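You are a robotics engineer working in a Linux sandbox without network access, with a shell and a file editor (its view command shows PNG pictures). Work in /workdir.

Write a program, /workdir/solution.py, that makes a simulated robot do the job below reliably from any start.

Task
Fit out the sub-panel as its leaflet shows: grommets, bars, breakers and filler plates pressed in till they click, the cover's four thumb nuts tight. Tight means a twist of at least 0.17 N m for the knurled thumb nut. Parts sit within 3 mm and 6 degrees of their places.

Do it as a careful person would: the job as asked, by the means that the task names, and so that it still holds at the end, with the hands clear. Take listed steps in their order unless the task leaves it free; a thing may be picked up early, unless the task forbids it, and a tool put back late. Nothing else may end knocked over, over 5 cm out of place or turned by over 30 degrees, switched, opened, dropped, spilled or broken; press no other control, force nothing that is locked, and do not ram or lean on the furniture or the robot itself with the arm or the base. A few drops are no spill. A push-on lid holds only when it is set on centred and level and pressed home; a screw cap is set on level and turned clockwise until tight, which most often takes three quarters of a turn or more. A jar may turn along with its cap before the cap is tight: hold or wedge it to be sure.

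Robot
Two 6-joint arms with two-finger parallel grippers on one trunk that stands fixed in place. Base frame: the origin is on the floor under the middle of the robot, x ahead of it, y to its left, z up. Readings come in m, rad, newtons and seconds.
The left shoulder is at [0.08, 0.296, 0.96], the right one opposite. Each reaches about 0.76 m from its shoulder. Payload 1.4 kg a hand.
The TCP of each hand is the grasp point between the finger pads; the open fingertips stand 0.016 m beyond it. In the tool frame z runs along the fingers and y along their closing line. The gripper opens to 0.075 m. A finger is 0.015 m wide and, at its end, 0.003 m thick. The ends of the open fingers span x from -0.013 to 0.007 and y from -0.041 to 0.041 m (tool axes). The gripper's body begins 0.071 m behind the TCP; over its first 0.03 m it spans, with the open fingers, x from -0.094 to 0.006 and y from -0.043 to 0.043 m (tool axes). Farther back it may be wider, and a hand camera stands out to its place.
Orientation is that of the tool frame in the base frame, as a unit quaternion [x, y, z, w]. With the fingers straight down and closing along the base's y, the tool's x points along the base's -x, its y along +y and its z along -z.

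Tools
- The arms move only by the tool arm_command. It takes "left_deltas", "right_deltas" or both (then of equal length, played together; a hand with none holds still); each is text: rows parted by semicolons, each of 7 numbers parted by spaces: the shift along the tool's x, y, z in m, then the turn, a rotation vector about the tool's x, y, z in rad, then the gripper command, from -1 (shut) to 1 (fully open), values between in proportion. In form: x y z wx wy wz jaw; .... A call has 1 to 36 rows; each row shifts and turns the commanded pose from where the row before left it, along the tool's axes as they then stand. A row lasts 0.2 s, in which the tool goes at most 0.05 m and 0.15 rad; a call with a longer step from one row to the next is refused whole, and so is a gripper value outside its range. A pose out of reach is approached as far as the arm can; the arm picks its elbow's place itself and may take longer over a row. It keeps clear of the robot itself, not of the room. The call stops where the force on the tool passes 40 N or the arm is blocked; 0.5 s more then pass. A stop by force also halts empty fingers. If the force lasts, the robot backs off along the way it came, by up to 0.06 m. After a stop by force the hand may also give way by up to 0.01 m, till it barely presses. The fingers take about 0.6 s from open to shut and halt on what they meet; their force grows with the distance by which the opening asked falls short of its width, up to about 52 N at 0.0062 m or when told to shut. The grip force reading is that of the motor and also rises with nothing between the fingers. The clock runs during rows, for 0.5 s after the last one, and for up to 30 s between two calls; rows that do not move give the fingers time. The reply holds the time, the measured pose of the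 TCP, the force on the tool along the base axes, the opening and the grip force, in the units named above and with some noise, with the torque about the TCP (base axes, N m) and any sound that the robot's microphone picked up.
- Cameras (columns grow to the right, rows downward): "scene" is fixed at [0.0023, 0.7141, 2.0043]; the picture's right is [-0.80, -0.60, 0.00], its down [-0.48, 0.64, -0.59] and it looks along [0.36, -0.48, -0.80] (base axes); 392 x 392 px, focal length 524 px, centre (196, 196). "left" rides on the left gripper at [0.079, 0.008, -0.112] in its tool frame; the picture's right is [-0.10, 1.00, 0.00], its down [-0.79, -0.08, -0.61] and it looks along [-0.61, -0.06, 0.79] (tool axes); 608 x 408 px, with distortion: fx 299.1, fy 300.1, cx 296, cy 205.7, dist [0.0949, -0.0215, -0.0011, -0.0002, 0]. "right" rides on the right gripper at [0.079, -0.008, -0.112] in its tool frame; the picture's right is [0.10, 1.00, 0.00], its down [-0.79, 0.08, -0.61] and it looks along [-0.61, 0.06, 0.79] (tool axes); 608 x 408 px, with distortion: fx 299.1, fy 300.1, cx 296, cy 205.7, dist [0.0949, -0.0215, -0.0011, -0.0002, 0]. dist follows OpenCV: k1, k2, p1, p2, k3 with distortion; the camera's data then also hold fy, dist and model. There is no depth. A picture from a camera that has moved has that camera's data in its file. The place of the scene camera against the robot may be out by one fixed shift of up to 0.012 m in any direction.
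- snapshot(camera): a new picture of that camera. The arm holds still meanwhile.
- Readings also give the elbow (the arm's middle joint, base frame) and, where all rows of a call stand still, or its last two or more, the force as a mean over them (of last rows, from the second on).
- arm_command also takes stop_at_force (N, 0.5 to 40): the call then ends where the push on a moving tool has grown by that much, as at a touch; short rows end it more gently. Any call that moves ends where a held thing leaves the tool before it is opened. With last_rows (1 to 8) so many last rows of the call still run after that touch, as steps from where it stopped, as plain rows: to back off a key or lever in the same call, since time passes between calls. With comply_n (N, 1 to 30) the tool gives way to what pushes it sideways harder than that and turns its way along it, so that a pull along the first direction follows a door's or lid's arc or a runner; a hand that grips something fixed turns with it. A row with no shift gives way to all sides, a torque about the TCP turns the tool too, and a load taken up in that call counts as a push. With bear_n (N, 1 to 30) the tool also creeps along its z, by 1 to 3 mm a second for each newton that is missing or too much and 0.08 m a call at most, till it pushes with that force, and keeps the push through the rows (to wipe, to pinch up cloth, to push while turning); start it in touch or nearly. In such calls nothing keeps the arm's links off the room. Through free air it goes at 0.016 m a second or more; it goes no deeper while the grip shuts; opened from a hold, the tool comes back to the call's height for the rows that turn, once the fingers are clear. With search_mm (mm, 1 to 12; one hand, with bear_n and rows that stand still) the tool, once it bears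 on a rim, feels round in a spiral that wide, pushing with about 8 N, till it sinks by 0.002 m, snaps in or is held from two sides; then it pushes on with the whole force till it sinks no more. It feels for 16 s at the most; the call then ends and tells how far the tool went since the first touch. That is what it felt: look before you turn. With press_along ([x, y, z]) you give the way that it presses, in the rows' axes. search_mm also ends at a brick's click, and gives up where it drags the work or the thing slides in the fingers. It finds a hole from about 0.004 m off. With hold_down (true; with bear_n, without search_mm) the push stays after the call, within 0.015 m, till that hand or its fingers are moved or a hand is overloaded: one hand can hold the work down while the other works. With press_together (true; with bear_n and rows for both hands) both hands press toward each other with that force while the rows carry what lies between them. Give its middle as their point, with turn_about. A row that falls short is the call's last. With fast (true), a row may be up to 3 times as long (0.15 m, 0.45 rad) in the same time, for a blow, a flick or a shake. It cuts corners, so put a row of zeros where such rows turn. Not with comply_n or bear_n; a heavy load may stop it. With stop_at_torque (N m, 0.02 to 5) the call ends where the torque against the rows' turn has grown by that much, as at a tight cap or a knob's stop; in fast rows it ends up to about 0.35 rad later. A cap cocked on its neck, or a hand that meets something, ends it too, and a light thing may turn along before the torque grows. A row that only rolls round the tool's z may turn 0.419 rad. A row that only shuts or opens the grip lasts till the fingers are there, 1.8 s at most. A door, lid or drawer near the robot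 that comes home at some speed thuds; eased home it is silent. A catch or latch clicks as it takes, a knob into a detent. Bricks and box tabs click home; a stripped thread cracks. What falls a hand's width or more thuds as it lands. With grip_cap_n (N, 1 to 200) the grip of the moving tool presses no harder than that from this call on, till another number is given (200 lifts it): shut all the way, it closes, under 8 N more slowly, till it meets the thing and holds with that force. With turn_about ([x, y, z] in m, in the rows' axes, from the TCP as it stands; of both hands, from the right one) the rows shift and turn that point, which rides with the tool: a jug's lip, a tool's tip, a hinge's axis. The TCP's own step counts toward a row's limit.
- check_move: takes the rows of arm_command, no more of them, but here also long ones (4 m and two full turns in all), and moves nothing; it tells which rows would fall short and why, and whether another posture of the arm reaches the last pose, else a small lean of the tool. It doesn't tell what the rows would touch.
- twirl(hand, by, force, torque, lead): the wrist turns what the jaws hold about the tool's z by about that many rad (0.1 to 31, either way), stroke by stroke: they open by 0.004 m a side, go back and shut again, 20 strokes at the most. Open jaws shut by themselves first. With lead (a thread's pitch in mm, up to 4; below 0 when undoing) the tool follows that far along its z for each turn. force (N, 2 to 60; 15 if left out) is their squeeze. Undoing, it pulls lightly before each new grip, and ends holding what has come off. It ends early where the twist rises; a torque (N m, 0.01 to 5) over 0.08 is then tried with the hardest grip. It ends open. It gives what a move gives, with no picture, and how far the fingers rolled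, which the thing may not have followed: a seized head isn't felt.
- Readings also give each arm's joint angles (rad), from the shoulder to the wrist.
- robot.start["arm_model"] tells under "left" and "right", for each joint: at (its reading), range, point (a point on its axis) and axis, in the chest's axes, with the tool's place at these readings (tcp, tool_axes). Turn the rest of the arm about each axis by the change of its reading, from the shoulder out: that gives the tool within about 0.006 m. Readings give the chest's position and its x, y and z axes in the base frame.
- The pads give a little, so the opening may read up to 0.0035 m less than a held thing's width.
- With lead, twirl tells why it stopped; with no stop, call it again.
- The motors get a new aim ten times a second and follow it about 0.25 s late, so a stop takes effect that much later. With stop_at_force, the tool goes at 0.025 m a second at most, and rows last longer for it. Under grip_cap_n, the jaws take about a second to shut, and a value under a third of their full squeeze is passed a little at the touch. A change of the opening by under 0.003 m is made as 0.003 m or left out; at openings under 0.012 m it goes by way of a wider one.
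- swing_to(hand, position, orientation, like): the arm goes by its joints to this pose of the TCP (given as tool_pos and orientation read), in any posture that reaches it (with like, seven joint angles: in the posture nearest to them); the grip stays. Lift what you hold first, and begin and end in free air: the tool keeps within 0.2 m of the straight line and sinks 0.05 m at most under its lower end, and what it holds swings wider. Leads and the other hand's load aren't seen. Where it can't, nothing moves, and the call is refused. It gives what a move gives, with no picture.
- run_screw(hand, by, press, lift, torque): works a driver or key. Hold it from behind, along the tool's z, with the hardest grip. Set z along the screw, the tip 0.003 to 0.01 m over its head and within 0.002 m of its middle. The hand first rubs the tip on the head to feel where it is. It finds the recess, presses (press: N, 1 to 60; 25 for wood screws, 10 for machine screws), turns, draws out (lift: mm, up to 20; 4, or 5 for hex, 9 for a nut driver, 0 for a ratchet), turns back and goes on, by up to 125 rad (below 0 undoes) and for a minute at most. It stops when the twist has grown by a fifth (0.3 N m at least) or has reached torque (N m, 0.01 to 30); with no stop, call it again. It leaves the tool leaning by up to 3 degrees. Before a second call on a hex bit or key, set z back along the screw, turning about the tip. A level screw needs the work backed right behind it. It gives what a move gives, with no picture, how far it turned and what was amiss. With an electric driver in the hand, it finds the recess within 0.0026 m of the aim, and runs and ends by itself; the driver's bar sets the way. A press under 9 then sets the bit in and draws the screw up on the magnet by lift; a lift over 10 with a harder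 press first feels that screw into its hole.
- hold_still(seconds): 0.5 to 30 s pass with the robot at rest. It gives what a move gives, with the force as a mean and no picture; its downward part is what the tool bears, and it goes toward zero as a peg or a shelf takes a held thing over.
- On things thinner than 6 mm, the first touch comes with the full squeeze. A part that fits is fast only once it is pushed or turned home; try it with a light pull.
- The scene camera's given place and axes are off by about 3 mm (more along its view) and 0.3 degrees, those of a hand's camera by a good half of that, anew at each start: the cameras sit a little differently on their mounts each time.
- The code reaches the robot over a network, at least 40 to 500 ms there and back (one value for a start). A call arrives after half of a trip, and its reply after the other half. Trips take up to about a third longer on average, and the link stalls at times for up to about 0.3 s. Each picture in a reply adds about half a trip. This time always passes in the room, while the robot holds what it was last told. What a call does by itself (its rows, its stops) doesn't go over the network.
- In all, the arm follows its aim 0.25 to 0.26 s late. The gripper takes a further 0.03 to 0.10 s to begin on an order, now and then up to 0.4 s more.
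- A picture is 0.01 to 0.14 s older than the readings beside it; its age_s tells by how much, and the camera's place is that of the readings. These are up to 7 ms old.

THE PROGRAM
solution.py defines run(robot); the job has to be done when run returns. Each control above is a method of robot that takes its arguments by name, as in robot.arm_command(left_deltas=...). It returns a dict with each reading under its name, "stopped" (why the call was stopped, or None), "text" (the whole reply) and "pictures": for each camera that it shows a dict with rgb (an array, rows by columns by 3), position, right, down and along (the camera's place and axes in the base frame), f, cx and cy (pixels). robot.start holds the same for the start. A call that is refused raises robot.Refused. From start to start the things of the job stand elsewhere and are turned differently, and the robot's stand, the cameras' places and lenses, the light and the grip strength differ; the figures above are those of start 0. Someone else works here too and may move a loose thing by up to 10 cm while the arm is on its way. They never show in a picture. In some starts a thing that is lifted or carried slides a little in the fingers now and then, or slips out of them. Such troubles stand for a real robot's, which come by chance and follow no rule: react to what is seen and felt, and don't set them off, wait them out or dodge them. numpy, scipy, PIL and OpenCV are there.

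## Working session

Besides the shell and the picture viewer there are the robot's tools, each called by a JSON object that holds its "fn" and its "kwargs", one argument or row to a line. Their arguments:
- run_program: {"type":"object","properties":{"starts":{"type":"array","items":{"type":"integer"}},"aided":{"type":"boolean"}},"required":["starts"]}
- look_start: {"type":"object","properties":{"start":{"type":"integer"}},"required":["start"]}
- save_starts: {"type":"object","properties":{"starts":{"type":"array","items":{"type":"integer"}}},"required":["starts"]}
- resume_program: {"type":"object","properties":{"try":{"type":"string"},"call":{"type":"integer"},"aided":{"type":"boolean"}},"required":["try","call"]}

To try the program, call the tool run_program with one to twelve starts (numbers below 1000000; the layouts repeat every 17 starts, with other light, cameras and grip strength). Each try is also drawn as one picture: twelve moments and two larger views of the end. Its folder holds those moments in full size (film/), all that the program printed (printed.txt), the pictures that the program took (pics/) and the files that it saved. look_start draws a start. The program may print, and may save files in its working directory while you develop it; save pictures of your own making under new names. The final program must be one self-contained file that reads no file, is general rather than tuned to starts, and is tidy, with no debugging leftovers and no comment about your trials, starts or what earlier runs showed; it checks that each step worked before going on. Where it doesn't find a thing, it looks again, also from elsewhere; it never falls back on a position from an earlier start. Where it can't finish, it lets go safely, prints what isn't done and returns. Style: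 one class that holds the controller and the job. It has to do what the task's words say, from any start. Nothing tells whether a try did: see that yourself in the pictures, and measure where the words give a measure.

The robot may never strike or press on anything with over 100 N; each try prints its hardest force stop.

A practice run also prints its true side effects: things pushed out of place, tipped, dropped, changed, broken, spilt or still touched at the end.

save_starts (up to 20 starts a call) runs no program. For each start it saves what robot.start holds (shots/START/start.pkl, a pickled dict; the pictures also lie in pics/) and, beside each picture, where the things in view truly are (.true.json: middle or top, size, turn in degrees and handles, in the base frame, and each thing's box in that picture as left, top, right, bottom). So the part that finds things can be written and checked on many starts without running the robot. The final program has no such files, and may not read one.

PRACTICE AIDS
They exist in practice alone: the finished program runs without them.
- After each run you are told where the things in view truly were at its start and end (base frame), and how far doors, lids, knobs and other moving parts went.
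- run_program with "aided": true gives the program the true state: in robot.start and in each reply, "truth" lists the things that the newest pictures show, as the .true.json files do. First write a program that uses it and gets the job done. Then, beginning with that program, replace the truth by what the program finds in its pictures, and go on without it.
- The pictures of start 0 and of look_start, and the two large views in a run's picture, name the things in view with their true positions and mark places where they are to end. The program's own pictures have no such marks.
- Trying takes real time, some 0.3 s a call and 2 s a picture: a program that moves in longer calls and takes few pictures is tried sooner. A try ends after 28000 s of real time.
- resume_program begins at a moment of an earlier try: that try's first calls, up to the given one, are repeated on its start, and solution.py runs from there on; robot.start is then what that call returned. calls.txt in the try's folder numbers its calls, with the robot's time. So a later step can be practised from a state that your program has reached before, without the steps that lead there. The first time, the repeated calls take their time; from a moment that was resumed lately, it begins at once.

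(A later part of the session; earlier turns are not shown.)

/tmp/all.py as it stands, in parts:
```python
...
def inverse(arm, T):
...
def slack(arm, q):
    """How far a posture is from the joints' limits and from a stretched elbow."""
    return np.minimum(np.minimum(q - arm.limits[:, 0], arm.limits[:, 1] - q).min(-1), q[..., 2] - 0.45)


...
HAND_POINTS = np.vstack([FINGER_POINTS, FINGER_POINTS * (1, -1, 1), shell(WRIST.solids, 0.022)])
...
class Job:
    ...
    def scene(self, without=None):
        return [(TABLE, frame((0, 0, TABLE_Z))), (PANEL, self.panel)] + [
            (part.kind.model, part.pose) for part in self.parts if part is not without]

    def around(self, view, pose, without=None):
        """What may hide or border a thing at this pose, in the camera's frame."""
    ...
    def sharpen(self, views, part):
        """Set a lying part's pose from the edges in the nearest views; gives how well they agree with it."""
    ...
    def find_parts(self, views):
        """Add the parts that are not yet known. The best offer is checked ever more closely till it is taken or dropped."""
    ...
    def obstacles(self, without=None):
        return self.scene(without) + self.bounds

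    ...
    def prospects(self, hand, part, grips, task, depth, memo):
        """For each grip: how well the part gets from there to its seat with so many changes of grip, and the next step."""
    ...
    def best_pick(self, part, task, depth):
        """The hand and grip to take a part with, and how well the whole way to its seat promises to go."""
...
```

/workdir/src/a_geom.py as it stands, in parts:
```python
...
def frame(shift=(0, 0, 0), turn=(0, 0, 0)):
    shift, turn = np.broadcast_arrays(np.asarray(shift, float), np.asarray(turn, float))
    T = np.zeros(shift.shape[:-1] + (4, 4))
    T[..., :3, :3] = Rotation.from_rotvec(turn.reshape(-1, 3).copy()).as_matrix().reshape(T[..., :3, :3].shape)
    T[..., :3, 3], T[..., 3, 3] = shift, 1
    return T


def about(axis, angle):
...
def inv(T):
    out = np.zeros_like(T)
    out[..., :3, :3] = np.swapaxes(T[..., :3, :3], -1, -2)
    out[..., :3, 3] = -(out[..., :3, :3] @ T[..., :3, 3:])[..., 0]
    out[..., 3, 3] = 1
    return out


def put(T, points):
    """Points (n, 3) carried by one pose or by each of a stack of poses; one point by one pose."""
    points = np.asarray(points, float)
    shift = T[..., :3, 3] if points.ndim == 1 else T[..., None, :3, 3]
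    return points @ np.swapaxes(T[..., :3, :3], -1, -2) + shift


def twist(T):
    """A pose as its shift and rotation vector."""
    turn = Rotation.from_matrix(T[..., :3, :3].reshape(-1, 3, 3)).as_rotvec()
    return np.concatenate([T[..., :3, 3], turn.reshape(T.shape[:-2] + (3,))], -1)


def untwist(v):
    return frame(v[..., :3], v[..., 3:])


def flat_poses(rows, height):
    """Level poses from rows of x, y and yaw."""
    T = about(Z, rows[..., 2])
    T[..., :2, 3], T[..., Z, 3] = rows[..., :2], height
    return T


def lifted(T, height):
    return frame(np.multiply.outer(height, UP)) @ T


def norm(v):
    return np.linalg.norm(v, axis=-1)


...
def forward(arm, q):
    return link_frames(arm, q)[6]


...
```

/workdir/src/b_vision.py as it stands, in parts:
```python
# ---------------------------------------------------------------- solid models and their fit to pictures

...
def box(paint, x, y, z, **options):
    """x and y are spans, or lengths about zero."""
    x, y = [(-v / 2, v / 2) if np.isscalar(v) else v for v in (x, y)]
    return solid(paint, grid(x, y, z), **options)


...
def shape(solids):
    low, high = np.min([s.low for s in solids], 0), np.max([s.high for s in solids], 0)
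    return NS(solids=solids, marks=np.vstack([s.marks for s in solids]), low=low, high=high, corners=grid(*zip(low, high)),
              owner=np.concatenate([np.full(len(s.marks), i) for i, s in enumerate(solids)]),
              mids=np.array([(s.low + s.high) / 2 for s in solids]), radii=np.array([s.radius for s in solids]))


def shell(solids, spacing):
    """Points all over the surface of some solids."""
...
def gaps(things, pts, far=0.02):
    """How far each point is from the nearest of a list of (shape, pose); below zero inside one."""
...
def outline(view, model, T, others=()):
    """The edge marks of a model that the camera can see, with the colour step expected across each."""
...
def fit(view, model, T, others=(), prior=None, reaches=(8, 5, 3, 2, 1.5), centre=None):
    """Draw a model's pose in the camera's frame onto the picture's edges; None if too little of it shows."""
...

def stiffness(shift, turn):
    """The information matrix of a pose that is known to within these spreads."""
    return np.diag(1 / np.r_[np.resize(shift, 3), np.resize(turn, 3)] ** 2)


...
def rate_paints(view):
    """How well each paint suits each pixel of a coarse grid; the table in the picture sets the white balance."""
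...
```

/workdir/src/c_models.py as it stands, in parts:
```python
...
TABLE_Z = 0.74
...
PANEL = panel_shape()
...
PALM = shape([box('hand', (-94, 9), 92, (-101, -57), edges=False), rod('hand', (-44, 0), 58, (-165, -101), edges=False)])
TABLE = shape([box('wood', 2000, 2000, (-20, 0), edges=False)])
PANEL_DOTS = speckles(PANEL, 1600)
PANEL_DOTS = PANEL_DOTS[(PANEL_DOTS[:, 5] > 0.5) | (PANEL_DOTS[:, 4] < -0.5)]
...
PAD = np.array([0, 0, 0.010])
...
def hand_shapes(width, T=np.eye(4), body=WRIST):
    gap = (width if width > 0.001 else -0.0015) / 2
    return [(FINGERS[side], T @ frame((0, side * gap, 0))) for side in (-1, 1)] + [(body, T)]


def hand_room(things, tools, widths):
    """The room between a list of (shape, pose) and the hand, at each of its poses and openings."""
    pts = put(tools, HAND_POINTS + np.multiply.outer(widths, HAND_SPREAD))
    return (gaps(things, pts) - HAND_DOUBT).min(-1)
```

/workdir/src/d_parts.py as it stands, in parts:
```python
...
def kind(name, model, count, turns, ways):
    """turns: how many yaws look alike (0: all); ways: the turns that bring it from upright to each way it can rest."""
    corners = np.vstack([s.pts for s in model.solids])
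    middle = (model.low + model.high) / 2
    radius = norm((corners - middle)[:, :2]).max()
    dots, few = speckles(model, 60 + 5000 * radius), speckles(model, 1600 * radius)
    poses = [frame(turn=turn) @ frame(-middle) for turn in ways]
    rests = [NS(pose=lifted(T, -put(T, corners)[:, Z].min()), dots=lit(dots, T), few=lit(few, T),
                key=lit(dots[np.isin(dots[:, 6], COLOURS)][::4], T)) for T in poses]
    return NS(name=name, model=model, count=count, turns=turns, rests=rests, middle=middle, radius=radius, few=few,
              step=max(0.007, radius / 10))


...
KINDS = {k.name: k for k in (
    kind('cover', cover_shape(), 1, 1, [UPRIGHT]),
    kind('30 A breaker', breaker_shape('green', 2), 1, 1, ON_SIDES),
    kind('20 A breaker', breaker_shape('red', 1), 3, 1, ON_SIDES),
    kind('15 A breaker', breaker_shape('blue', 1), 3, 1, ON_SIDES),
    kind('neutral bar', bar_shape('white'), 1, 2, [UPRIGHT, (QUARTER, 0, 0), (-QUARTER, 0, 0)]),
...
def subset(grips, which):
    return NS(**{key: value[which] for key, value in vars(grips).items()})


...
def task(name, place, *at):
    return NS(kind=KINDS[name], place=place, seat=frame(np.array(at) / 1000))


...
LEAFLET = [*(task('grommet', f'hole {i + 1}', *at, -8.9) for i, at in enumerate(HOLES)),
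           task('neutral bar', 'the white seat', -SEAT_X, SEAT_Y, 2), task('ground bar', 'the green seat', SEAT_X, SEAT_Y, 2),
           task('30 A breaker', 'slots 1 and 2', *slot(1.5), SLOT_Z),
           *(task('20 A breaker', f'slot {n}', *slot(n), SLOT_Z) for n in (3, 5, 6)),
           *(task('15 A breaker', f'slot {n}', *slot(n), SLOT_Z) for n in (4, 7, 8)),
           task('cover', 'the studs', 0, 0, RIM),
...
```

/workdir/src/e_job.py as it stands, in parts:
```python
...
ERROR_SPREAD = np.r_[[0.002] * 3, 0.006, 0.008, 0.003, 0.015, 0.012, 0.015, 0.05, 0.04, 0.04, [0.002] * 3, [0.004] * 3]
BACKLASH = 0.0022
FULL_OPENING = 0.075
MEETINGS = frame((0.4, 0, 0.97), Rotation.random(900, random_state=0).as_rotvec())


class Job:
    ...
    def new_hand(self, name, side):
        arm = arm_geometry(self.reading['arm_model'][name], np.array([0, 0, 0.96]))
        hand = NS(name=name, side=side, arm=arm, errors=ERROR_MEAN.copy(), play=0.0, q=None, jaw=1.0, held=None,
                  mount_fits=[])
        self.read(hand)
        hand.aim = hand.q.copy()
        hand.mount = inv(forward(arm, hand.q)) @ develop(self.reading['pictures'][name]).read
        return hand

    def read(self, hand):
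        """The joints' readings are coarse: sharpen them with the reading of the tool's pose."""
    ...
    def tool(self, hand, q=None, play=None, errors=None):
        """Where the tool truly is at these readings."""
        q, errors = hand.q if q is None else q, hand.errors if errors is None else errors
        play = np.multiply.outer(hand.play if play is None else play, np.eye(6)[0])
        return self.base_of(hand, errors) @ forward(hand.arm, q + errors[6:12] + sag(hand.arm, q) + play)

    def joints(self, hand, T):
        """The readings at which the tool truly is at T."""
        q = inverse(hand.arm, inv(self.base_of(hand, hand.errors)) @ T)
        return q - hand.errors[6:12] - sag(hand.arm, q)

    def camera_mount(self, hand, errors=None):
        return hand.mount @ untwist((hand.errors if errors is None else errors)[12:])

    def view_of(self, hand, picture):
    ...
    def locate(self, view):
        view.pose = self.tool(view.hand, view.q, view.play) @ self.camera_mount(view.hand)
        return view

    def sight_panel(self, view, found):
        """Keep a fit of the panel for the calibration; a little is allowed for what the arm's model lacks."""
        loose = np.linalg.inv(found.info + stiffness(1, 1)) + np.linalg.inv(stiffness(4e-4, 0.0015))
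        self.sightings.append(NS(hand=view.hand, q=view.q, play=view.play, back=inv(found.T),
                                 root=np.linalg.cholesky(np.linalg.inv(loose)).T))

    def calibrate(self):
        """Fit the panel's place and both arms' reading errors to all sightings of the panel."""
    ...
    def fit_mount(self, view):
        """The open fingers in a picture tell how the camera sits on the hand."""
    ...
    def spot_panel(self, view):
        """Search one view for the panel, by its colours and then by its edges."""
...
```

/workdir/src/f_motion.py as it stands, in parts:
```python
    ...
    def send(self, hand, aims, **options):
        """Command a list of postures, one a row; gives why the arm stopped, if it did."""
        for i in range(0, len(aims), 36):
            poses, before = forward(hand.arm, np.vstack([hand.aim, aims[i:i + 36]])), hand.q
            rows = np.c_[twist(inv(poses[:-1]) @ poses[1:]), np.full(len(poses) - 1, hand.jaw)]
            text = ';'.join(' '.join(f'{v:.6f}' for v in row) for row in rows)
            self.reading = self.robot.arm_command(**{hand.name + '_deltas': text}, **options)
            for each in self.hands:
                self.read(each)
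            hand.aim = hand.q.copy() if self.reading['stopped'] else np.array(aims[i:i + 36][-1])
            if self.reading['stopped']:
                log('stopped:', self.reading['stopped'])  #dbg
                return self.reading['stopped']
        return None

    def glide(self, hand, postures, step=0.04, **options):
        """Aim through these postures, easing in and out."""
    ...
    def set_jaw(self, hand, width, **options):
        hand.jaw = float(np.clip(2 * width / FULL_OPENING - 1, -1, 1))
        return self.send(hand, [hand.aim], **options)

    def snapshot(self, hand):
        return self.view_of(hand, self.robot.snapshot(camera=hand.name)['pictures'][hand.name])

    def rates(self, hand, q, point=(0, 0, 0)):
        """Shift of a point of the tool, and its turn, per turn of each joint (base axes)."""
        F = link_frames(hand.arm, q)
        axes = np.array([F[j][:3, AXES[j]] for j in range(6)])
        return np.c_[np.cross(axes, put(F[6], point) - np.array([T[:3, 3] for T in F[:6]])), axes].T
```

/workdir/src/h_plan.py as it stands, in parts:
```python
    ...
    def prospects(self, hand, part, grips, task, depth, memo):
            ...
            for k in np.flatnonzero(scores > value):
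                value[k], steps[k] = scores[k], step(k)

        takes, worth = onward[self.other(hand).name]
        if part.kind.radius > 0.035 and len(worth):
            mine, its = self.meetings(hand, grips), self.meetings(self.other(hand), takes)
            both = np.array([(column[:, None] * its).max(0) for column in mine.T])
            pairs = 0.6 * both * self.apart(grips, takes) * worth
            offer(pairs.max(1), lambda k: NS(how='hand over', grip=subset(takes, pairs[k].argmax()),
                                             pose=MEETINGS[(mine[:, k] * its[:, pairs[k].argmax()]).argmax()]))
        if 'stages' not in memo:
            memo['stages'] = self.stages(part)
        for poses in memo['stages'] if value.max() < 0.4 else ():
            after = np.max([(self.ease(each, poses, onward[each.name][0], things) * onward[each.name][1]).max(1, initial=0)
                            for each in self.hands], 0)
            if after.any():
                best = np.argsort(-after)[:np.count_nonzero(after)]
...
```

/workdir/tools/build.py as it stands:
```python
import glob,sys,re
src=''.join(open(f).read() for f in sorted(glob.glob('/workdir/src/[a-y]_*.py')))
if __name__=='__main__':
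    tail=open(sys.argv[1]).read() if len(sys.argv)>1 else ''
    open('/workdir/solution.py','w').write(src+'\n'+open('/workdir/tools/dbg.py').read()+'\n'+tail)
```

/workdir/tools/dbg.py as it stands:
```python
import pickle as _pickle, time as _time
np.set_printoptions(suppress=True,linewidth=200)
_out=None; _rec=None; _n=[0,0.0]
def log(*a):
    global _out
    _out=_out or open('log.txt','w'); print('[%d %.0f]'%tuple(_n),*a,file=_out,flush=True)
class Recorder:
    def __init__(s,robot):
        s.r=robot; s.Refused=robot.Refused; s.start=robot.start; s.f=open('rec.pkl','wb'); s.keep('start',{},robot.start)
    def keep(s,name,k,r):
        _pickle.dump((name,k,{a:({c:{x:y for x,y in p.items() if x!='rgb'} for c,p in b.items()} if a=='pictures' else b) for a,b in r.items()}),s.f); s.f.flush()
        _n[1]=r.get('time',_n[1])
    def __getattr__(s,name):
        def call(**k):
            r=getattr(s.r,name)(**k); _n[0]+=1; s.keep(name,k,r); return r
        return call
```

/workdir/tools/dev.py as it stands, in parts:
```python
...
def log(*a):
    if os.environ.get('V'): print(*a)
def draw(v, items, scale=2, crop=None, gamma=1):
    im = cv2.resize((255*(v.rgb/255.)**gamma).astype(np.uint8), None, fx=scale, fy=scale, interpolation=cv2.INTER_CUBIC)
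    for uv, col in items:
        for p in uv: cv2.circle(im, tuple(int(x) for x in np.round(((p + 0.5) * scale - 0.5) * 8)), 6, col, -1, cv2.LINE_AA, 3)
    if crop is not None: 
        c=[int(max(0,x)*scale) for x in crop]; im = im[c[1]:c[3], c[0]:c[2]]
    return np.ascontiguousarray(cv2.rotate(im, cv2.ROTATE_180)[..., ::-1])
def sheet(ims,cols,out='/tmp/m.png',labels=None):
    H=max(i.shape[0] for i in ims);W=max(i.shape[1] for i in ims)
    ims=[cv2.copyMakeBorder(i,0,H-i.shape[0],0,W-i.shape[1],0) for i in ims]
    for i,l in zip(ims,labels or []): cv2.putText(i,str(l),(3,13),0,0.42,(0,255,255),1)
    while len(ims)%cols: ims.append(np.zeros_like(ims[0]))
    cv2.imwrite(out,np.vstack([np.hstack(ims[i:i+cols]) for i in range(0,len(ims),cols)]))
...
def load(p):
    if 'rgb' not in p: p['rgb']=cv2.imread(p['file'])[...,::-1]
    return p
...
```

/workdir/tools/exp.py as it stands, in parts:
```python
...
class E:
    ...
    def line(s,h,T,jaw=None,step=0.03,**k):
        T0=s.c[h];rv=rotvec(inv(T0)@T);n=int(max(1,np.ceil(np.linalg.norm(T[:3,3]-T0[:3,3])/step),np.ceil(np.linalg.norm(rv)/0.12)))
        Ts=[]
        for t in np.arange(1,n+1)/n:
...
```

```bash
cd /workdir; python3 - <<'EOF'
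p='/workdir/src/f_motion.py'; s=open(p).read()
s=s.replace("            poses, before = forward(hand.arm, np.vstack([hand.aim, aims[i:i + 36]])), hand.q","            poses = forward(hand.arm, np.vstack([hand.aim, aims[i:i + 36]]))")
s=s.replace("""            if self.reading['stopped']:
                log(""","""            odd = {k: v for k, v in self.reading.items() if not k.startswith(('left_', 'right_', 'chest')) and k not in ('time', 'text', 'pictures', 'stopped', 'truth')}  #dbg
            if odd: log('   reply:', odd)  #dbg
            if self.reading['stopped']:
                log(""")
s+='''
    def move(self, hand, postures, step=0.04, free=True):
        """Bring the readings along these postures, allowing for the joints' friction and for their sag under load."""
        knots = np.vstack([hand.q, postures])
        way = np.tanh(np.diff(knots, axis=0) / 0.002)
        stopped = self.glide(hand, knots + hand.bias + STICTION * np.vstack([way[:1], way]), step)
        lag = hand.aim - hand.q
        if free and not stopped:
            hand.bias += 0.7 * (lag - STICTION * way[-1] - hand.bias) * (np.abs(hand.q - knots[-2]) > 0.003)
            hand.bias = hand.bias.clip(lag - STICTION, lag + STICTION)
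        return stopped

    def slide(self, hand, T, step=0.012, free=True):
        """Take the tool to T in a straight line."""
        here = self.tool(hand)
        way = twist(inv(here) @ T)
        shares = np.linspace(0, 1, 2 + int(norm(way[:3]) / 0.02 + norm(way[3:]) / 0.1))[1:, None]
        return self.move(hand, self.joints(hand, here @ untwist(shares * way)), step, free)

    def miss(self, hand, T, point=PAD):
        return put(self.tool(hand), point) - put(T, point)

    def settle(self, hand, T, within=0.001, point=PAD, tries=8):
        """Correct till a point of the tool is where it should be; the joints stick and slip, so it takes some tries."""
        trace = []  #dbg
        for _ in range(tries):
            trace.append(norm(self.miss(hand, T, point) * (1, 1, 0.6)) * 1000)  #dbg
            if norm(self.miss(hand, T, point) * (1, 1, 0.6)) < within:
                break
            self.slide(hand, T)
        log('   settle', np.round(trace, 1), (self.miss(hand, T, point) * 1000).round(1))  #dbg

    def press(self, hand, T, force, point):
        """Push straight down at a point of the tool, which is kept over its place at T."""
        q = self.joints(hand, lifted(T, self.miss(hand, T, point)[Z]))
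        return self.glide(hand, [q + hand.bias - force * self.rates(hand, q, point)[Z] / SPRINGS], 0.015)

    def room_along(self, hand, postures):
        """The room that the hand and what it holds have at each posture."""
        tools, other = self.tool(hand, postures), self.other(hand)
        things = self.obstacles(hand.held) + hand_shapes(other.width, self.tool(other)) + [(TRUNK, np.eye(4))]
        room = hand_room(things, tools, np.full(len(tools), max(hand.width, (hand.jaw + 1) / 2 * FULL_OPENING)))
        if hand.held:
            room = np.minimum(room, gaps(things, put(tools @ inv(hand.grip.tool), hand.held.kind.skin)).min(-1))
        return room

    def travel(self, hand, goal):
        """Go to a posture by the simplest way that is clear."""
        rise, home = np.array([0, -0.12, 0, 0.12, 0, 0]), self.home(hand)
        ends = np.minimum(self.room_along(hand, np.array([hand.q, goal])), 0.016)
        ways = [[hand.q + a * rise, *via, goal + b * rise, goal] for via in ([], [home], [np.r_[goal[0], home[1:]]])
                for a, b in ((0, 0), (1, 1), (2, 1), (1, 2), (2, 2), (3, 3), (4, 4))]
        best = NS(room=-1)
        for way in ways:
            knots = np.vstack([hand.q, way])
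            path = np.vstack([np.linspace(a, b, 1 + int(np.abs(b - a).max() / 0.03), endpoint=False) for a, b in zip(knots, knots[1:])])
            far = np.min([np.abs(path - q).max(1) / 0.1 + end / 0.016 for q, end in zip((hand.q, goal), ends)], 0).clip(0, 1)
            room = (self.room_along(hand, path) - 0.013 * far).min()
            if room > best.room:
                best = NS(room=room, way=knots[1:][norm(np.diff(knots, axis=0)) > 0])
            if room > 0:
                break
        log(f'   travel {hand.name} way {ways.index(way) if False else len(best.way)} room {best.room * 1000:.0f} ends', (ends * 1000).round())  #dbg
        if len(best.way):
            self.move(hand, best.way)

    def home(self, hand):
        return self.joints(hand, aimed((0.22, 0.3 * hand.side, 1.0), 0, 0))

    def rest(self, hand):
        if np.abs(hand.q - self.home(hand)).max() > 0.1:
            self.travel(hand, self.home(hand))
'''
open(p,'w').write(s)
p='/workdir/src/e_job.py'; s=open(p).read()
s=s.replace("BACKLASH = 0.0022\n","""BACKLASH = 0.0022
SPRINGS = np.array([80, 80, 80, 10, 10, 10])
STICTION = np.array([3, 9, 3, 4, 4, 4.5]) / 1000
""").replace("held=None,\n                  mount_fits=[])","held=None,\n                  grip=None, bias=np.zeros(6), mount_fits=[])")
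open(p,'w').write(s)
p='/workdir/src/a_geom.py'; s=open(p).read()
s=s.replace('''def norm(v):''','''def aimed(at, heading, lean, roll=0):
    """A tool pose with the fingers leaning from straight down toward a heading."""
    return frame(at) @ about(Z, heading) @ about(Y, np.pi - lean) @ about(Z, roll)


def norm(v):''')
open(p,'w').write(s)
p='/workdir/src/b_vision.py'; s=open(p).read()
s=s.replace('''def stiffness(shift, turn):
    """The information matrix of a pose that is known to within these spreads."""
    return np.diag(1 / np.r_[np.resize(shift, 3), np.resize(turn, 3)] ** 2)''','''def stiffness(shift, turn, at=np.eye(4)):
    """The information matrix of a pose that is known to within these spreads at a frame that it carries."""
    carry = np.kron(np.eye(2), at[:3, :3].T) @ np.block([[np.eye(3), np.cross(at[:3, 3], np.eye(3))], [np.zeros((3, 3)), np.eye(3)]])
    return carry.T @ np.diag(1 / np.r_[np.resize(shift, 3), np.resize(turn, 3)] ** 2) @ carry''')
open(p,'w').write(s)
p='/workdir/src/c_models.py'; s=open(p).read()
s=s.replace("PANEL_DOTS = speckles","TRUNK = shape([box('hand', (-200, 130), 440, (0, 1400), edges=False)])\nPANEL_DOTS = speckles")
open(p,'w').write(s)
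p='/workdir/src/d_parts.py'; s=open(p).read()
s=s.replace("few=few,\n              step=","few=few,\n              skin=shell(model.solids, radius / 7), step=")
open(p,'w').write(s)
EOF
cat > src/i_act.py <<'EOF'

    # ------------------------------------------------------------ looking

    def survey(self):
        """Look over the table with both hands, calibrate the arms on the panel and find the parts."""
        views = []
        for hand in self.hands:
            self.fit_mount(self.view_of(hand, self.robot.start['pictures'][hand.name]))
        for hand in self.hands:
            hand.jaw = -1
            self.move(hand, [self.home(hand)])
        for hand in self.hands:
            for heading, reach, height, lean in SURVEY:
                heading = np.radians(heading) * hand.side
                at = 0.06 + reach * np.cos(heading), 0.3 * hand.side + reach * np.sin(heading), height
                self.move(hand, [self.joints(hand, aimed(at, heading, np.radians(lean)))])
                views.append(self.snapshot(hand))
            self.move(hand, [self.home(hand)])
        for view in views:
            found = self.spot_panel(view)
            if found:
                self.panel = view.pose @ found.T
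                self.sight_panel(view, found)
        self.calibrate()
        self.sightings = []
        for view in views:
            self.check_panel(self.locate(view))
        self.calibrate()
        for view in views:
            view.suits = rate_paints(self.locate(view))
        self.find_parts(views)
        self.area = ConvexHull(np.vstack([put(T, model.corners)[:, :2] for model, T in self.scene()[1:]])).equations

    def check_panel(self, view):
        back = inv(view.pose)
        others = [(model, back @ T) for model, T in self.scene()[2:]]
        found = fit(view, PANEL, back @ self.panel, others)
        if found and found.score > 0.45 and found.count > 250:
            self.sight_panel(view, found)
        return found

    def look(self, hand, tag=''):
        """A new picture; where it shows the panel, it adds to the calibration."""
        self.carry()
        view, count = self.snapshot(hand), len(self.sightings)
        found = self.check_panel(view)
        if len(self.sightings) > count:
            off = twist(inv(self.panel) @ view.pose @ found.T)  #dbg
            self.calibrate()
            self.locate(view)
            self.carry()
            log(f'   panel {found.score:.2f} {found.count}', (off * 1000).round(1), (twist(inv(self.panel) @ view.pose @ found.T) * 1000).round(1))  #dbg
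        keep(self, view, tag)  #dbg
        return view

    def carry(self):
        for hand in self.hands:
            if hand.held:
                hand.held.pose = self.tool(hand) @ inv(hand.grip.tool)

    def fit_held(self, view, hand):
        """See how a part sits in the fingers; it can only have slid and turned between the pads."""
        part, mount = hand.held, self.camera_mount(hand)
        others = hand_shapes(hand.width, inv(mount), PALM) + self.around(view, part.pose, part)
        prior = stiffness((0.004, 0.0004, 0.004), (0.01, 0.15, 0.01), hand.grip.tool @ frame(PAD))
        found = fit(view, part.kind.model, inv(hand.grip.tool @ mount), others, prior, (10, 6, 4, 2.5, 1.5))
        if found:
            log(f'   held {found.score:.2f} {found.count}', (twist(inv(hand.grip.tool @ frame(PAD)) @ inv(mount @ found.T) @ frame(PAD)) * 1000).round(1))  #dbg
        if found and found.score > 0.3:
            hand.grip.tool = inv(mount @ found.T)
            self.carry()
            return True
        return False

    # ------------------------------------------------------------ taking, handing over and standing a part

    def close_on(self, hand, part, grip):
        self.set_jaw(hand, 0)
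        log(f'   closed {hand.width * 1000:.1f} of {grip.width * 1000:.1f}', self.reading[hand.name + '_grip_force'])  #dbg
        if not -0.005 < hand.width - grip.width < 0.002:
            return False
        hand.held, hand.grip = part, NS(**vars(grip))
        return True

    def let_go(self, hand, spare):
        self.carry()
        self.set_jaw(hand, hand.grip.width + spare)
        hand.held = None

    def pick(self, plan):
        hand, part, grip = plan.hand, plan.part, plan.grip
        part.pose, hand.jaw = plan.pose, min(1, 2 * (grip.width + 0.01) / FULL_OPENING - 1)
        self.rest(self.other(hand))
        self.travel(hand, self.joints(hand, lifted(part.pose @ grip.tool, 0.05)))
        before = part.pose  #dbg
        score = self.sharpen([self.look(hand, 'pick')], part)
        log(f'   sharpen {score:.2f}', (twist(inv(before) @ part.pose) * 1000).round(1))  #dbg
        T = part.pose @ grip.tool
        above = lifted(T, put(part.pose, part.kind.model.corners)[:, Z].max() + 0.011 - put(T, PAD)[Z])
        self.slide(hand, above)
        self.settle(hand, above, 0.0015)
        self.slide(hand, T)
        self.settle(hand, T, 0.0013, tries=4)
        closed = self.close_on(hand, part, grip)
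        if not closed:
            self.set_jaw(hand, grip.width + 0.01)
        self.slide(hand, lifted(T, 0.05))
        return closed and self.fit_held(self.look(hand, 'held'), hand)

    def hand_over(self, hand, step):
        taker, part, grip = self.other(hand), hand.held, step.grip
        self.rest(taker)
        self.travel(hand, self.joints(hand, step.pose @ hand.grip.tool))
        self.carry()
        taker.jaw, back = min(1, 2 * (grip.width + 0.012) / FULL_OPENING - 1), frame((0, 0, -0.05))
        self.travel(taker, self.joints(taker, part.pose @ grip.tool @ back))
        view = self.look(taker, 'offer')
        others = hand_shapes(hand.width, inv(view.pose) @ self.tool(hand), PALM)
        found = fit(view, part.kind.model, inv(view.pose) @ part.pose, others, stiffness(0.003, 0.02, frame(part.kind.middle)))
        log(f'   offered {found.score:.2f} {found.count}', (twist(inv(part.pose) @ view.pose @ found.T) * 1000).round(1))  #dbg
        T = (view.pose @ found.T if found and found.score > 0.3 else part.pose) @ grip.tool
        near = T @ frame((0, 0, -0.02))
        self.slide(taker, near)
        self.settle(taker, near, 0.0015)
        self.slide(taker, T)
        self.settle(taker, T, 0.0012, tries=5)
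        if not self.close_on(taker, part, grip):
            self.set_jaw(taker, grip.width + 0.012)
            self.slide(taker, T @ back)
            return False
        self.let_go(hand, 0.012)
        self.slide(hand, self.tool(hand) @ frame((0, 0, -0.06)))
        self.rest(hand)
        return self.fit_held(self.look(taker, 'taken'), taker)

    def stand(self, hand, step):
        T = step.pose @ hand.grip.tool
        self.rest(self.other(hand))
        self.travel(hand, self.joints(hand, lifted(T, 0.05)))
        self.slide(hand, lifted(T, 0.005))
        self.settle(hand, lifted(T, 0.005), 0.002)
        self.slide(hand, lifted(T, -0.003), 0.004, free=False)
        part = hand.held
        self.let_go(hand, 0.01)
        part.pose = flat_poses(twist(part.pose)[[0, 1, 5]], TABLE_Z)
        self.slide(hand, lifted(T, 0.05))
        log('   stood', self.sharpen([self.look(hand, 'stood')], part))

    def bring(self, task):
        """Get a part for a task into a hand, held so that it can be seated; gives the hand and the seat."""
        for _ in range(6):
            hand = next((hand for hand in self.hands if hand.held), None)
            if hand is None:
                for depth in range(3):
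                    plan = max([self.best_pick(part, task, depth) for part in self.parts
                                if part.kind is task.kind and not hasattr(part, 'task')], key=lambda plan: plan.value, default=NS(value=0))
                    if plan.value > 0.3 * 0.4 ** depth:
                        break
                if not plan.value:
                    return None
                log(f'pick {task.kind.name} {plan.hand.name} depth {depth} value {plan.value:.2f} then {plan.step.how}', put(plan.pose, task.kind.middle).round(3))  #dbg
                self.pick(plan)
                continue
            memo = {}
            for depth in range(3):
                (value,), (step,) = self.prospects(hand, hand.held, subset(hand.grip, None), task, depth, memo)
                if value > 0.2 * 0.4 ** depth:
                    break
            log(f'{step.how} {hand.name} depth {depth} value {value:.2f}')  #dbg
            if step.how == 'seat':
                return hand, step.pose
            self.hand_over(hand, step) if step.how == 'hand over' else self.stand(hand, step)
EOF
python3 - <<'EOF'
p='/workdir/src/e_job.py'; s=open(p).read()
s=s.replace("MEETINGS =","SURVEY = [(0, 0.16, 1.0, 0), (0, 0.3, 1.02, 10), (5, 0.36, 1.04, 25), (-20, 0.34, 1.04, 25), (-22, 0.2, 1.0, 3)]\nMEETINGS =")
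open(p,'w').write(s)
p='/workdir/src/d_parts.py'; s=open(p).read()
s=s.replace("{key: value[which] for","{key: np.asarray(value)[which] for")
open(p,'w').write(s)
EOF
cat >> tools/dbg.py <<'EOF'
_views=[]
def keep(J,view,tag):
    name=lambda p:p.kind.name
    _pickle.dump(dict(call=_n[0],tag=tag,hand=view.hand.name,pose=view.pose,f=view.f,centre=view.centre,rgb=cv2.imencode('.png',view.rgb)[1],valid=np.packbits(view.valid),whole=np.packbits(view.whole),panel=J.panel,
        parts=[(name(p),p.pose) for p in J.parts],mount=J.camera_mount(view.hand),hands=[(h.name,J.tool(h),h.width,[i for i,p in enumerate(J.parts) if p is h.held]) for h in J.hands]),open('views.pkl','ab'))
    log('   view',len(_views),tag); _views.append(0)
EOF
cat >> tools/dev.py <<'EOF'
def keep(*a): pass
def kept(run):
    out=[]; f=open(glob.glob(f'/workdir/runs/{run}*/views.pkl')[0],'rb')
    while True:
        try: out.append(NS(**pickle.load(f)))
        except (EOFError,pickle.UnpicklingError): return out
def opened(v):
    if v.rgb.ndim<3:
        v.rgb=cv2.imdecode(v.rgb,1); H,W=v.rgb.shape[:2]; v.size=np.array([W,H]); v.log=np.log(cv2.GaussianBlur(v.rgb.astype(np.float32),(0,0),0.8)+20)
        v.valid,v.whole=[np.unpackbits(a)[:H*W].reshape(H,W)>0 for a in(v.valid,v.whole)]
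    return v
def overlay(v,scale=1,crop=None,gamma=0.7,marks=True):
    opened(v); b=inv(v.pose); things=[(PANEL,b@v.panel)]+[(KINDS[n].model,b@T) for n,T in v.parts]; hs=[x for n,T,w,_ in v.hands for x in hand_shapes(w,b@T,PALM)]
    items=[(outline(v,m,T,[t for t in things if t[1] is not T]+hs).uv[::2 if scale<2 else 1],(0,255,0) if m is PANEL else (255,0,255)) for m,T in things] if marks else []
    return draw(v,items,scale,crop,gamma)
EOF
cat > tools/show.py <<'EOF'
# show.py run '[view numbers]' scale cols [crop half-size w,h] [marks]
from dev import *
V=kept(sys.argv[1]); idx=eval(sys.argv[2]); sc=float(sys.argv[3]); w,h=eval(sys.argv[5])[:2] if len(sys.argv)>5 else (304,204); c=(eval(sys.argv[5])+(0,0))[2:4] if len(sys.argv)>5 else (0,0)
idx=[i for i,v in enumerate(V) if v.tag in idx.split(',')] if isinstance(idx,str) else list(idx)
sheet([overlay(V[i],sc,(304-c[0]-w,204-c[1]-h,304-c[0]+w,204-c[1]+h),marks=len(sys.argv)<7) for i in idx],int(sys.argv[4]),labels=[f'{i} {V[i].tag}' for i in idx])
EOF
cat > /tmp/x.py <<'EOF'
def seat_test(J,hand,seat):
    part=hand.held; J.rest(J.other(hand))
    up=0.07 if 'breaker' in part.kind.name else 0.05
    J.travel(hand,J.joints(hand,lifted(seat@hand.grip.tool,up)))
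    J.fit_held(J.look(hand,'hover'),hand)
    for hgt in ([0.055,0.045,0.03,0.014] if 'breaker' in part.kind.name else [0.016]):
        point=inv(hand.grip.tool)[:3,3]; T=lifted(seat@hand.grip.tool,hgt); J.slide(hand,T); J.settle(hand,T,0.0009,point)
    J.fit_held(J.look(hand,'near'),hand); point=inv(hand.grip.tool)[:3,3]; T=seat@hand.grip.tool
    J.settle(hand,lifted(T,hgt-0.003),0.0007,point)
    def st(t): log('  ',t,(J.panel[:3,:3].T@J.miss(hand,T,point)*1000).round(1),'turn',np.degrees(twist(inv(seat)@J.tool(hand)@inv(hand.grip.tool))[3:]).round(1),'F',hand.force,'w',hand.width)
    st('above'); J.slide(hand,T,0.004,free=False); st('down')
    for F in (4,8,12,16,20,25,30,35):
        J.press(hand,T,F,point); st(f'press {F}')
    J.press(hand,T,15,point); J.press(hand,T,0,point); st('relaxed'); J.look(hand,'pressed')
    J.press(hand,T,-5,point); st('pull'); J.press(hand,T,0,point)
    J.let_go(hand,0.006); J.slide(hand,lifted(T,0.05)); part.pose=seat; part.task=1; J.look(hand,'left')
def run(robot):
    J=Job(Recorder(robot)); J.survey()
    for tk in [LEAFLET[i] for i in (0,1,3,4,6,9)]:
        r=J.bring(tk)
        if r: seat_test(J,*r)
    for h in J.hands: J.rest(h)
EOF
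python3 tools/build.py /tmp/x.py; python3 -c "import solution"
```

```text
(no output)
```

{"fn": "run_program", "kwargs": {
  "starts": [8]
}}

```text
start 8: the program ran to its end; ended at 1331 s after 560 calls; force stops 180, the hardest at 106 N; side effects: pressed on the robot itself with the arm or base; picture: runs/015_start8/film.png
truly, at the start (base frame, m): panel cover middle [0.425, -0.414, 0.751], turned 172.0 degrees; cable grommet middle [0.394, 0.187, 0.75], turned -28.0 degrees; cable grommet middle [0.273, 0.123, 0.75], turned -82.0 degrees; cable grommet middle [0.353, -0.231, 0.75], turned 169.0 degrees; neutral bar middle [0.339, 0.216, 0.751], turned -76.0 degrees; ground bar middle [0.598, 0.468, 0.748], turned 138.0 degrees; twenty amp breaker middle [0.453, 0.377, 0.752], turned 87.0 degrees; fifteen amp breaker middle [0.601, 0.233, 0.752], turned -102.0 degrees; fifteen amp breaker middle [0.575, 0.352, 0.752], turned 169.0 degrees; twenty amp breaker middle [0.416, 0.456, 0.777], turned 63.0 degrees; fifteen amp breaker middle [0.477, 0.178, 0.777], turned -84.0 degrees; twenty amp breaker middle [0.313, 0.433, 0.752], turned -12.0 degrees; thirty amp breaker middle [0.454, 0.274, 0.766], turned -38.0 degrees; knurled thumb nut middle [0.293, 0.062, 0.747], turned -58.0 degrees; knurled thumb nut middle [0.321, -0.096, 0.747], turned -54.0 degrees; knurled thumb nut middle [0.292, -0.025, 0.747], turned 90.0 degrees
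truly, at the end (base frame, m): panel cover middle [0.425, -0.414, 0.751], turned 172.0 degrees; cable grommet middle [0.394, 0.187, 0.75], turned -28.0 degrees; cable grommet middle [0.273, 0.123, 0.75], turned -82.0 degrees; cable grommet middle [0.551, -0.03, 0.765], turned 130.0 degrees; neutral bar middle [0.339, 0.216, 0.751], turned -76.0 degrees; ground bar middle [0.598, 0.468, 0.748], turned 138.0 degrees; twenty amp breaker middle [0.453, 0.377, 0.752], turned 87.0 degrees; fifteen amp breaker middle [0.601, 0.233, 0.752], turned -102.0 degrees; fifteen amp breaker middle [0.575, 0.352, 0.752], turned 169.0 degrees; twenty amp breaker middle [0.416, 0.456, 0.777], turned 63.0 degrees; fifteen amp breaker middle [0.477, 0.178, 0.777], turned -84.0 degrees; twenty amp breaker middle [0.313, 0.433, 0.752], turned -12.0 degrees; thirty amp breaker middle [0.454, 0.274, 0.766], turned -38.0 degrees; knurled thumb nut middle [0.293, 0.062, 0.747], turned -58.0 degrees; knurled thumb nut middle [0.341, -0.144, 0.75], turned -92.0 degrees; knurled thumb nut middle [0.34, 0.015, 0.747], turned -165.0 degrees
```

```bash
cd /workdir; grep -v found runs/015_start8/log.txt | cut -c1-220 | head -60
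```

```text
[1 2]    reply: {"left joints allow a turn about the tool's z of": [1.92, -1.92]}
[2 5]    reply: {"right joints allow a turn about the tool's z of": [2.094, -2.094]}
[3 6]    reply: {"left joints allow a turn about the tool's z of": [1.92, -1.92]}
[5 8]    reply: {"left joints allow a turn about the tool's z of": [2.094, -2.094]}
[7 11]    reply: {"left joints allow a turn about the tool's z of": [2.094, -2.094]}
[9 13]    reply: {"left joints allow a turn about the tool's z of": [2.094, -2.094]}
[11 16]    reply: {"left joints allow a turn about the tool's z of": [2.269, -2.094]}
[13 18]    reply: {"left joints allow a turn about the tool's z of": [1.92, -1.92]}
[14 20]    reply: {"right joints allow a turn about the tool's z of": [1.92, -1.92]}
[16 22]    reply: {"right joints allow a turn about the tool's z of": [2.094, -2.094]}
[18 24]    reply: {"right joints allow a turn about the tool's z of": [2.094, -2.094]}
[20 27]    reply: {"right joints allow a turn about the tool's z of": [2.094, -2.094]}
[22 29]    reply: {"right joints allow a turn about the tool's z of": [2.269, -2.269]}
[24 32]    reply: {"right joints allow a turn about the tool's z of": [1.92, -1.92]}
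[24 32] pick grommet left depth 0 value 0.83 then seat [0.27  0.127 0.751]
[24 32]    travel left way 1 room -35 ends [ 10. -35.]
[25 57]    reply: {"left joints allow a turn about the tool's z of": [1.745, -1.222]}
[26 57]    panel 0.48 286 [ -1.9  -7.4   0.7 -19.4  -3.8   0.3] [ -0.5  -5.    0.  -18.4  -1.8   0.7]
[26 57]    view 0 pick
[26 57]    sharpen 0.61 [-3.1 -0.4  0.   0.   0.   0. ]
[27 59]    reply: {'left hand out of reach, approached as far as the arm can': "row 3 (row 3: the arm would meet the robot's body; short by 0.009 m and 0.0 rad)", "left joints allow a turn about the tool's z of": [1.745,
[28 60]    reply: {'left hand out of reach, approached as far as the arm can': "row 2 (row 2: the arm would meet the robot's body; short by 0.007 m and 0.0 rad)", "left joints allow a turn about the tool's z of": [1.745,
[29 62]    reply: {'left hand out of reach, approached as far as the arm can': "row 2 (row 2: the arm would meet the robot's body; short by 0.006 m and 0.0 rad)", "left joints allow a turn about the tool's z of": [1.745,
[30 63]    reply: {'left hand out of reach, approached as far as the arm can': "row 2 (row 2: the arm would meet the robot's body; short by 0.006 m and 0.0 rad)", "left joints allow a turn about the tool's z of": [1.745,
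[31 64]    reply: {'left hand out of reach, approached as far as the arm can': "row 1 (row 1: the arm would meet the robot's body; short by 0.004 m and 0.0 rad)", "left joints allow a turn about the tool's z of": [1.745,
[32 65]    reply: {'left hand out of reach, approached as far as the arm can': "row 2 (row 2: the arm would meet the robot's body; short by 0.007 m and 0.0 rad)", "left joints allow a turn about the tool's z of": [1.745,
[33 66]    reply: {'left hand out of reach, approached as far as the arm can': "row 2 (row 2: the arm would meet the robot's body; short by 0.007 m and 0.0 rad)", "left joints allow a turn about the tool's z of": [1.745,
[34 68]    reply: {'left hand out of reach, approached as far as the arm can': "row 2 (row 2: the arm would meet the robot's body; short by 0.006 m and 0.0 rad)", "left joints allow a turn about the tool's z of": [1.745,
[35 69]    reply: {"left joints allow a turn about the tool's z of": [1.571, -1.222]}
[35 69]    settle [18.1 18.  18.  17.9 17.9 17.8 17.8 17.8] [-7.8 12.2 28.6]
[36 70]    reply: {'left hand out of reach, approached as far as the arm can': "row 2 (row 2: the arm would meet the robot's body; short by 0.004 m and 0.0 rad)", "left joints allow a turn about the tool's z of": [1.571,
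[37 72]    reply: {'left hand out of reach, approached as far as the arm can': "row 2 (row 2: the arm would meet the robot's body; short by 0.004 m and 0.0 rad)", "left joints allow a turn about the tool's z of": [1.571,
[38 73]    reply: {'left hand out of reach, approached as far as the arm can': "row 2 (row 2: the arm would meet the robot's body; short by 0.006 m and 0.0 rad)", "left joints allow a turn about the tool's z of": [1.571,
[39 74]    reply: {'left hand out of reach, approached as far as the arm can': "row 2 (row 2: the arm would meet the robot's body; short by 0.006 m and 0.0 rad)", "left joints allow a turn about the tool's z of": [1.571,
[40 76]    reply: {'left hand out of reach, approached as far as the arm can': "row 3 (row 3: the arm would meet the robot's body; short by 0.007 m and 0.0 rad)", "left joints allow a turn about the tool's z of": [1.571,
[40 76]    settle [30.3 32.8 32.8 33.4] [-18.2  24.3  38.9]
[41 77]    reply: {"left joints allow a turn about the tool's z of": [1.571, -1.222]}
[41 77]    closed 0.0 of 27.0 39.0
[42 78]    reply: {"left joints allow a turn about the tool's z of": [1.571, -1.222]}
[43 79]    reply: {'left hand out of reach, approached as far as the arm can': "row 2 (row 2: the arm would meet the robot's body; short by 0.008 m and 0.0 rad)", "left joints allow a turn about the tool's z of": [1.571,
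[43 79] pick grommet left depth 0 value 0.83 then seat [0.267 0.126 0.751]
[43 79]    travel left way 1 room -56 ends [-56. -38.]
[44 81]    reply: {'left hand out of reach, approached as far as the arm can': "row 1 (row 1: the arm would meet the robot's body; short by 0.031 m and 0.0 rad)", "left joints allow a turn about the tool's z of": [1.571,
[45 81]    view 1 pick
[45 81]    sharpen 0.05 [0. 0. 0. 0. 0. 0.]
[46 84]    reply: {"left joints allow a turn about the tool's z of": [0.0, -0.873]}
[47 85]    reply: {'left hand out of reach, approached as far as the arm can': "row 1 (row 1: the arm would meet the robot's body; short by 0.003 m and 0.0 rad)", "left joints allow a turn about the tool's z of": [0.0, -
[48 86]    reply: {'left hand out of reach, approached as far as the arm can': "row 1 (row 1: the arm would meet the robot's body; short by 0.004 m and 0.0 rad)", "left joints allow a turn about the tool's z of": [0.0, -
[49 87]    reply: {'left hand out of reach, approached as far as the arm can': "row 2 (row 2: the arm would meet the robot's body; short by 0.008 m and 0.0 rad)", "left joints allow a turn about the tool's z of": [0.0, -
[50 90]    reply: {"left joints allow a turn about the tool's z of": [0.0, -1.571]}
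[51 96]    reply: {"left joints allow a turn about the tool's z of": [2.793, -1.396]}
[52 102]    reply: {"left joints allow a turn about the tool's z of": [2.967, -1.047]}
[53 106]    reply: {"left joints allow a turn about the tool's z of": [2.443, -1.047], 'stops so far': '1, the hardest at 46 N', 'stopped in row 21 (left hand)': 'the force on the tool passed its limit at 46 N (the readi
[53 106] stopped: stopped in row 21 (left hand): the force on the tool passed its limit at 46 N (the readings are from after the stop); the commanded pose is now the measured one
[54 109]    reply: {"left joints allow a turn about the tool's z of": [1.745, -0.175], 'stops so far': '2, the hardest at 48 N', 'stopped in row 8 (left hand)': 'the force on the tool passed its limit at 48 N (the readin
[54 109] stopped: stopped in row 8 (left hand): the force on the tool passed its limit at 48 N (the readings are from after the stop); the commanded pose is now the measured one
[54 109]    settle [ 60.2  60.2  60.4  60.7 112.6 199.3 228.  185.8] [  65.3 -163.   -21.2]
[55 111]    reply: {"left joints allow a turn about the tool's z of": [0.698, -1.047], 'stops so far': '3, the hardest at 48 N', 'stopped in row 8 (left hand)': 'the force on the tool passed its limit at 42 N (the readin
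[55 111] stopped: stopped in row 8 (left hand): the force on the tool passed its limit at 42 N (the readings are from after the stop); the commanded pose is now the measured one
[56 113]    reply: {'left hand out of reach, approached as far as the arm can': "row 4 (row 4: the arm would meet the robot's body; short by 0.011 m and 0.0 rad)", "left joints allow a turn about the tool's z of": [0.0, 
```

```bash
cd /workdir; ls runs/015_start8/film | head -20; python3 - <<'EOF'
import cv2,glob
f=sorted(glob.glob('/workdir/runs/015_start8/film/*.png'))
im=cv2.imread(f[0]); print(im.shape); cv2.imwrite('/tmp/m.png',im)
EOF
cat > /tmp/x.py <<'EOF'
def run(robot):
    J=Job(robot); out=[]; rs=np.random.default_rng(1)
    for h in J.hands: h.jaw=-1; J.move(h,[J.home(h)])
    h=J.hands[0]; here=forward(h.arm,h.aim)
    while len(out)<900:
        T=aimed((rs.uniform(.12,.4),rs.uniform(-.2,.45),rs.uniform(.66,1.05)),rs.uniform(-np.pi,np.pi),rs.uniform(0,1.3),rs.uniform(-np.pi,np.pi)); q=inverse(h.arm,T)
        if slack(h.arm,q)<0.1 or abs(q[0])>1.7 or put(T,HAND_POINTS)[:,0].min()>0.2: continue
        P=forward(h.arm,np.linspace(h.aim,q,7)); rows=np.c_[twist(inv(P[:-1])@P[1:]),-np.ones(6)]
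        try: r=robot.check_move(left_deltas=';'.join(' '.join(f'{v:.6f}' for v in row) for row in rows))
        except robot.Refused as e: r={'text':'refused '+str(e)}
        out.append((np.linspace(h.aim,q,7)[1:],r['text']))
    _pickle.dump(out,open('out.pkl','wb'))
def log(*a): pass
EOF
python3 tools/build.py /tmp/x.py
```

```text
00_0s.png
01_57s.png
02_96s.png
03_158s.png
04_229s.png
05_320s.png
06_445s.png
07_618s.png
08_803s.png
09_990s.png
10_1163s.png
11_1331s.png
(400, 640, 3)
```

View /tmp/m.png

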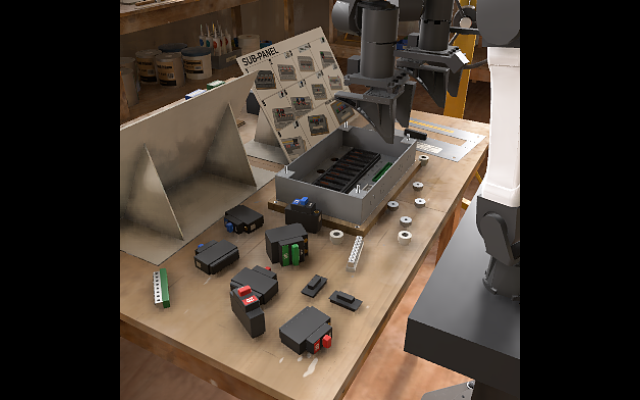

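{"fn": "run_program", "kwargs": {
  "starts": [8]
}}

```text
start 8: the program ran to its end; ended at 288 s after 902 calls; force stops 0; side effects: none; picture: runs/016_start8/film.png
truly, at the start (base frame, m): panel cover middle [0.425, -0.414, 0.751], turned 172.0 degrees; cable grommet middle [0.394, 0.187, 0.75], turned -28.0 degrees; cable grommet middle [0.273, 0.123, 0.75], turned -82.0 degrees; cable grommet middle [0.353, -0.231, 0.75], turned 169.0 degrees; neutral bar middle [0.339, 0.216, 0.751], turned -76.0 degrees; ground bar middle [0.598, 0.468, 0.748], turned 138.0 degrees; twenty amp breaker middle [0.453, 0.377, 0.752], turned 87.0 degrees; fifteen amp breaker middle [0.601, 0.233, 0.752], turned -102.0 degrees; fifteen amp breaker middle [0.575, 0.352, 0.752], turned 169.0 degrees; twenty amp breaker middle [0.416, 0.456, 0.777], turned 63.0 degrees; fifteen amp breaker middle [0.477, 0.178, 0.777], turned -84.0 degrees; twenty amp breaker middle [0.313, 0.433, 0.752], turned -12.0 degrees; thirty amp breaker middle [0.454, 0.274, 0.766], turned -38.0 degrees; knurled thumb nut middle [0.293, 0.062, 0.747], turned -58.0 degrees; knurled thumb nut middle [0.321, -0.096, 0.747], turned -54.0 degrees; knurled thumb nut middle [0.292, -0.025, 0.747], turned 90.0 degrees
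truly, at the end (base frame, m): panel cover middle [0.425, -0.414, 0.751], turned 172.0 degrees; cable grommet middle [0.394, 0.187, 0.75], turned -28.0 degrees; cable grommet middle [0.273, 0.123, 0.75], turned -82.0 degrees; cable grommet middle [0.353, -0.231, 0.75], turned 169.0 degrees; neutral bar middle [0.339, 0.216, 0.751], turned -76.0 degrees; ground bar middle [0.598, 0.468, 0.748], turned 138.0 degrees; twenty amp breaker middle [0.453, 0.377, 0.752], turned 87.0 degrees; fifteen amp breaker middle [0.601, 0.233, 0.752], turned -102.0 degrees; fifteen amp breaker middle [0.575, 0.352, 0.752], turned 169.0 degrees; twenty amp breaker middle [0.416, 0.456, 0.777], turned 63.0 degrees; fifteen amp breaker middle [0.477, 0.178, 0.777], turned -84.0 degrees; twenty amp breaker middle [0.313, 0.433, 0.752], turned -12.0 degrees; thirty amp breaker middle [0.454, 0.274, 0.766], turned -38.0 degrees; knurled thumb nut middle [0.293, 0.062, 0.747], turned -58.0 degrees; knurled thumb nut middle [0.321, -0.096, 0.747], turned -54.0 degrees; knurled thumb nut middle [0.292, -0.025, 0.747], turned 90.0 degrees
```

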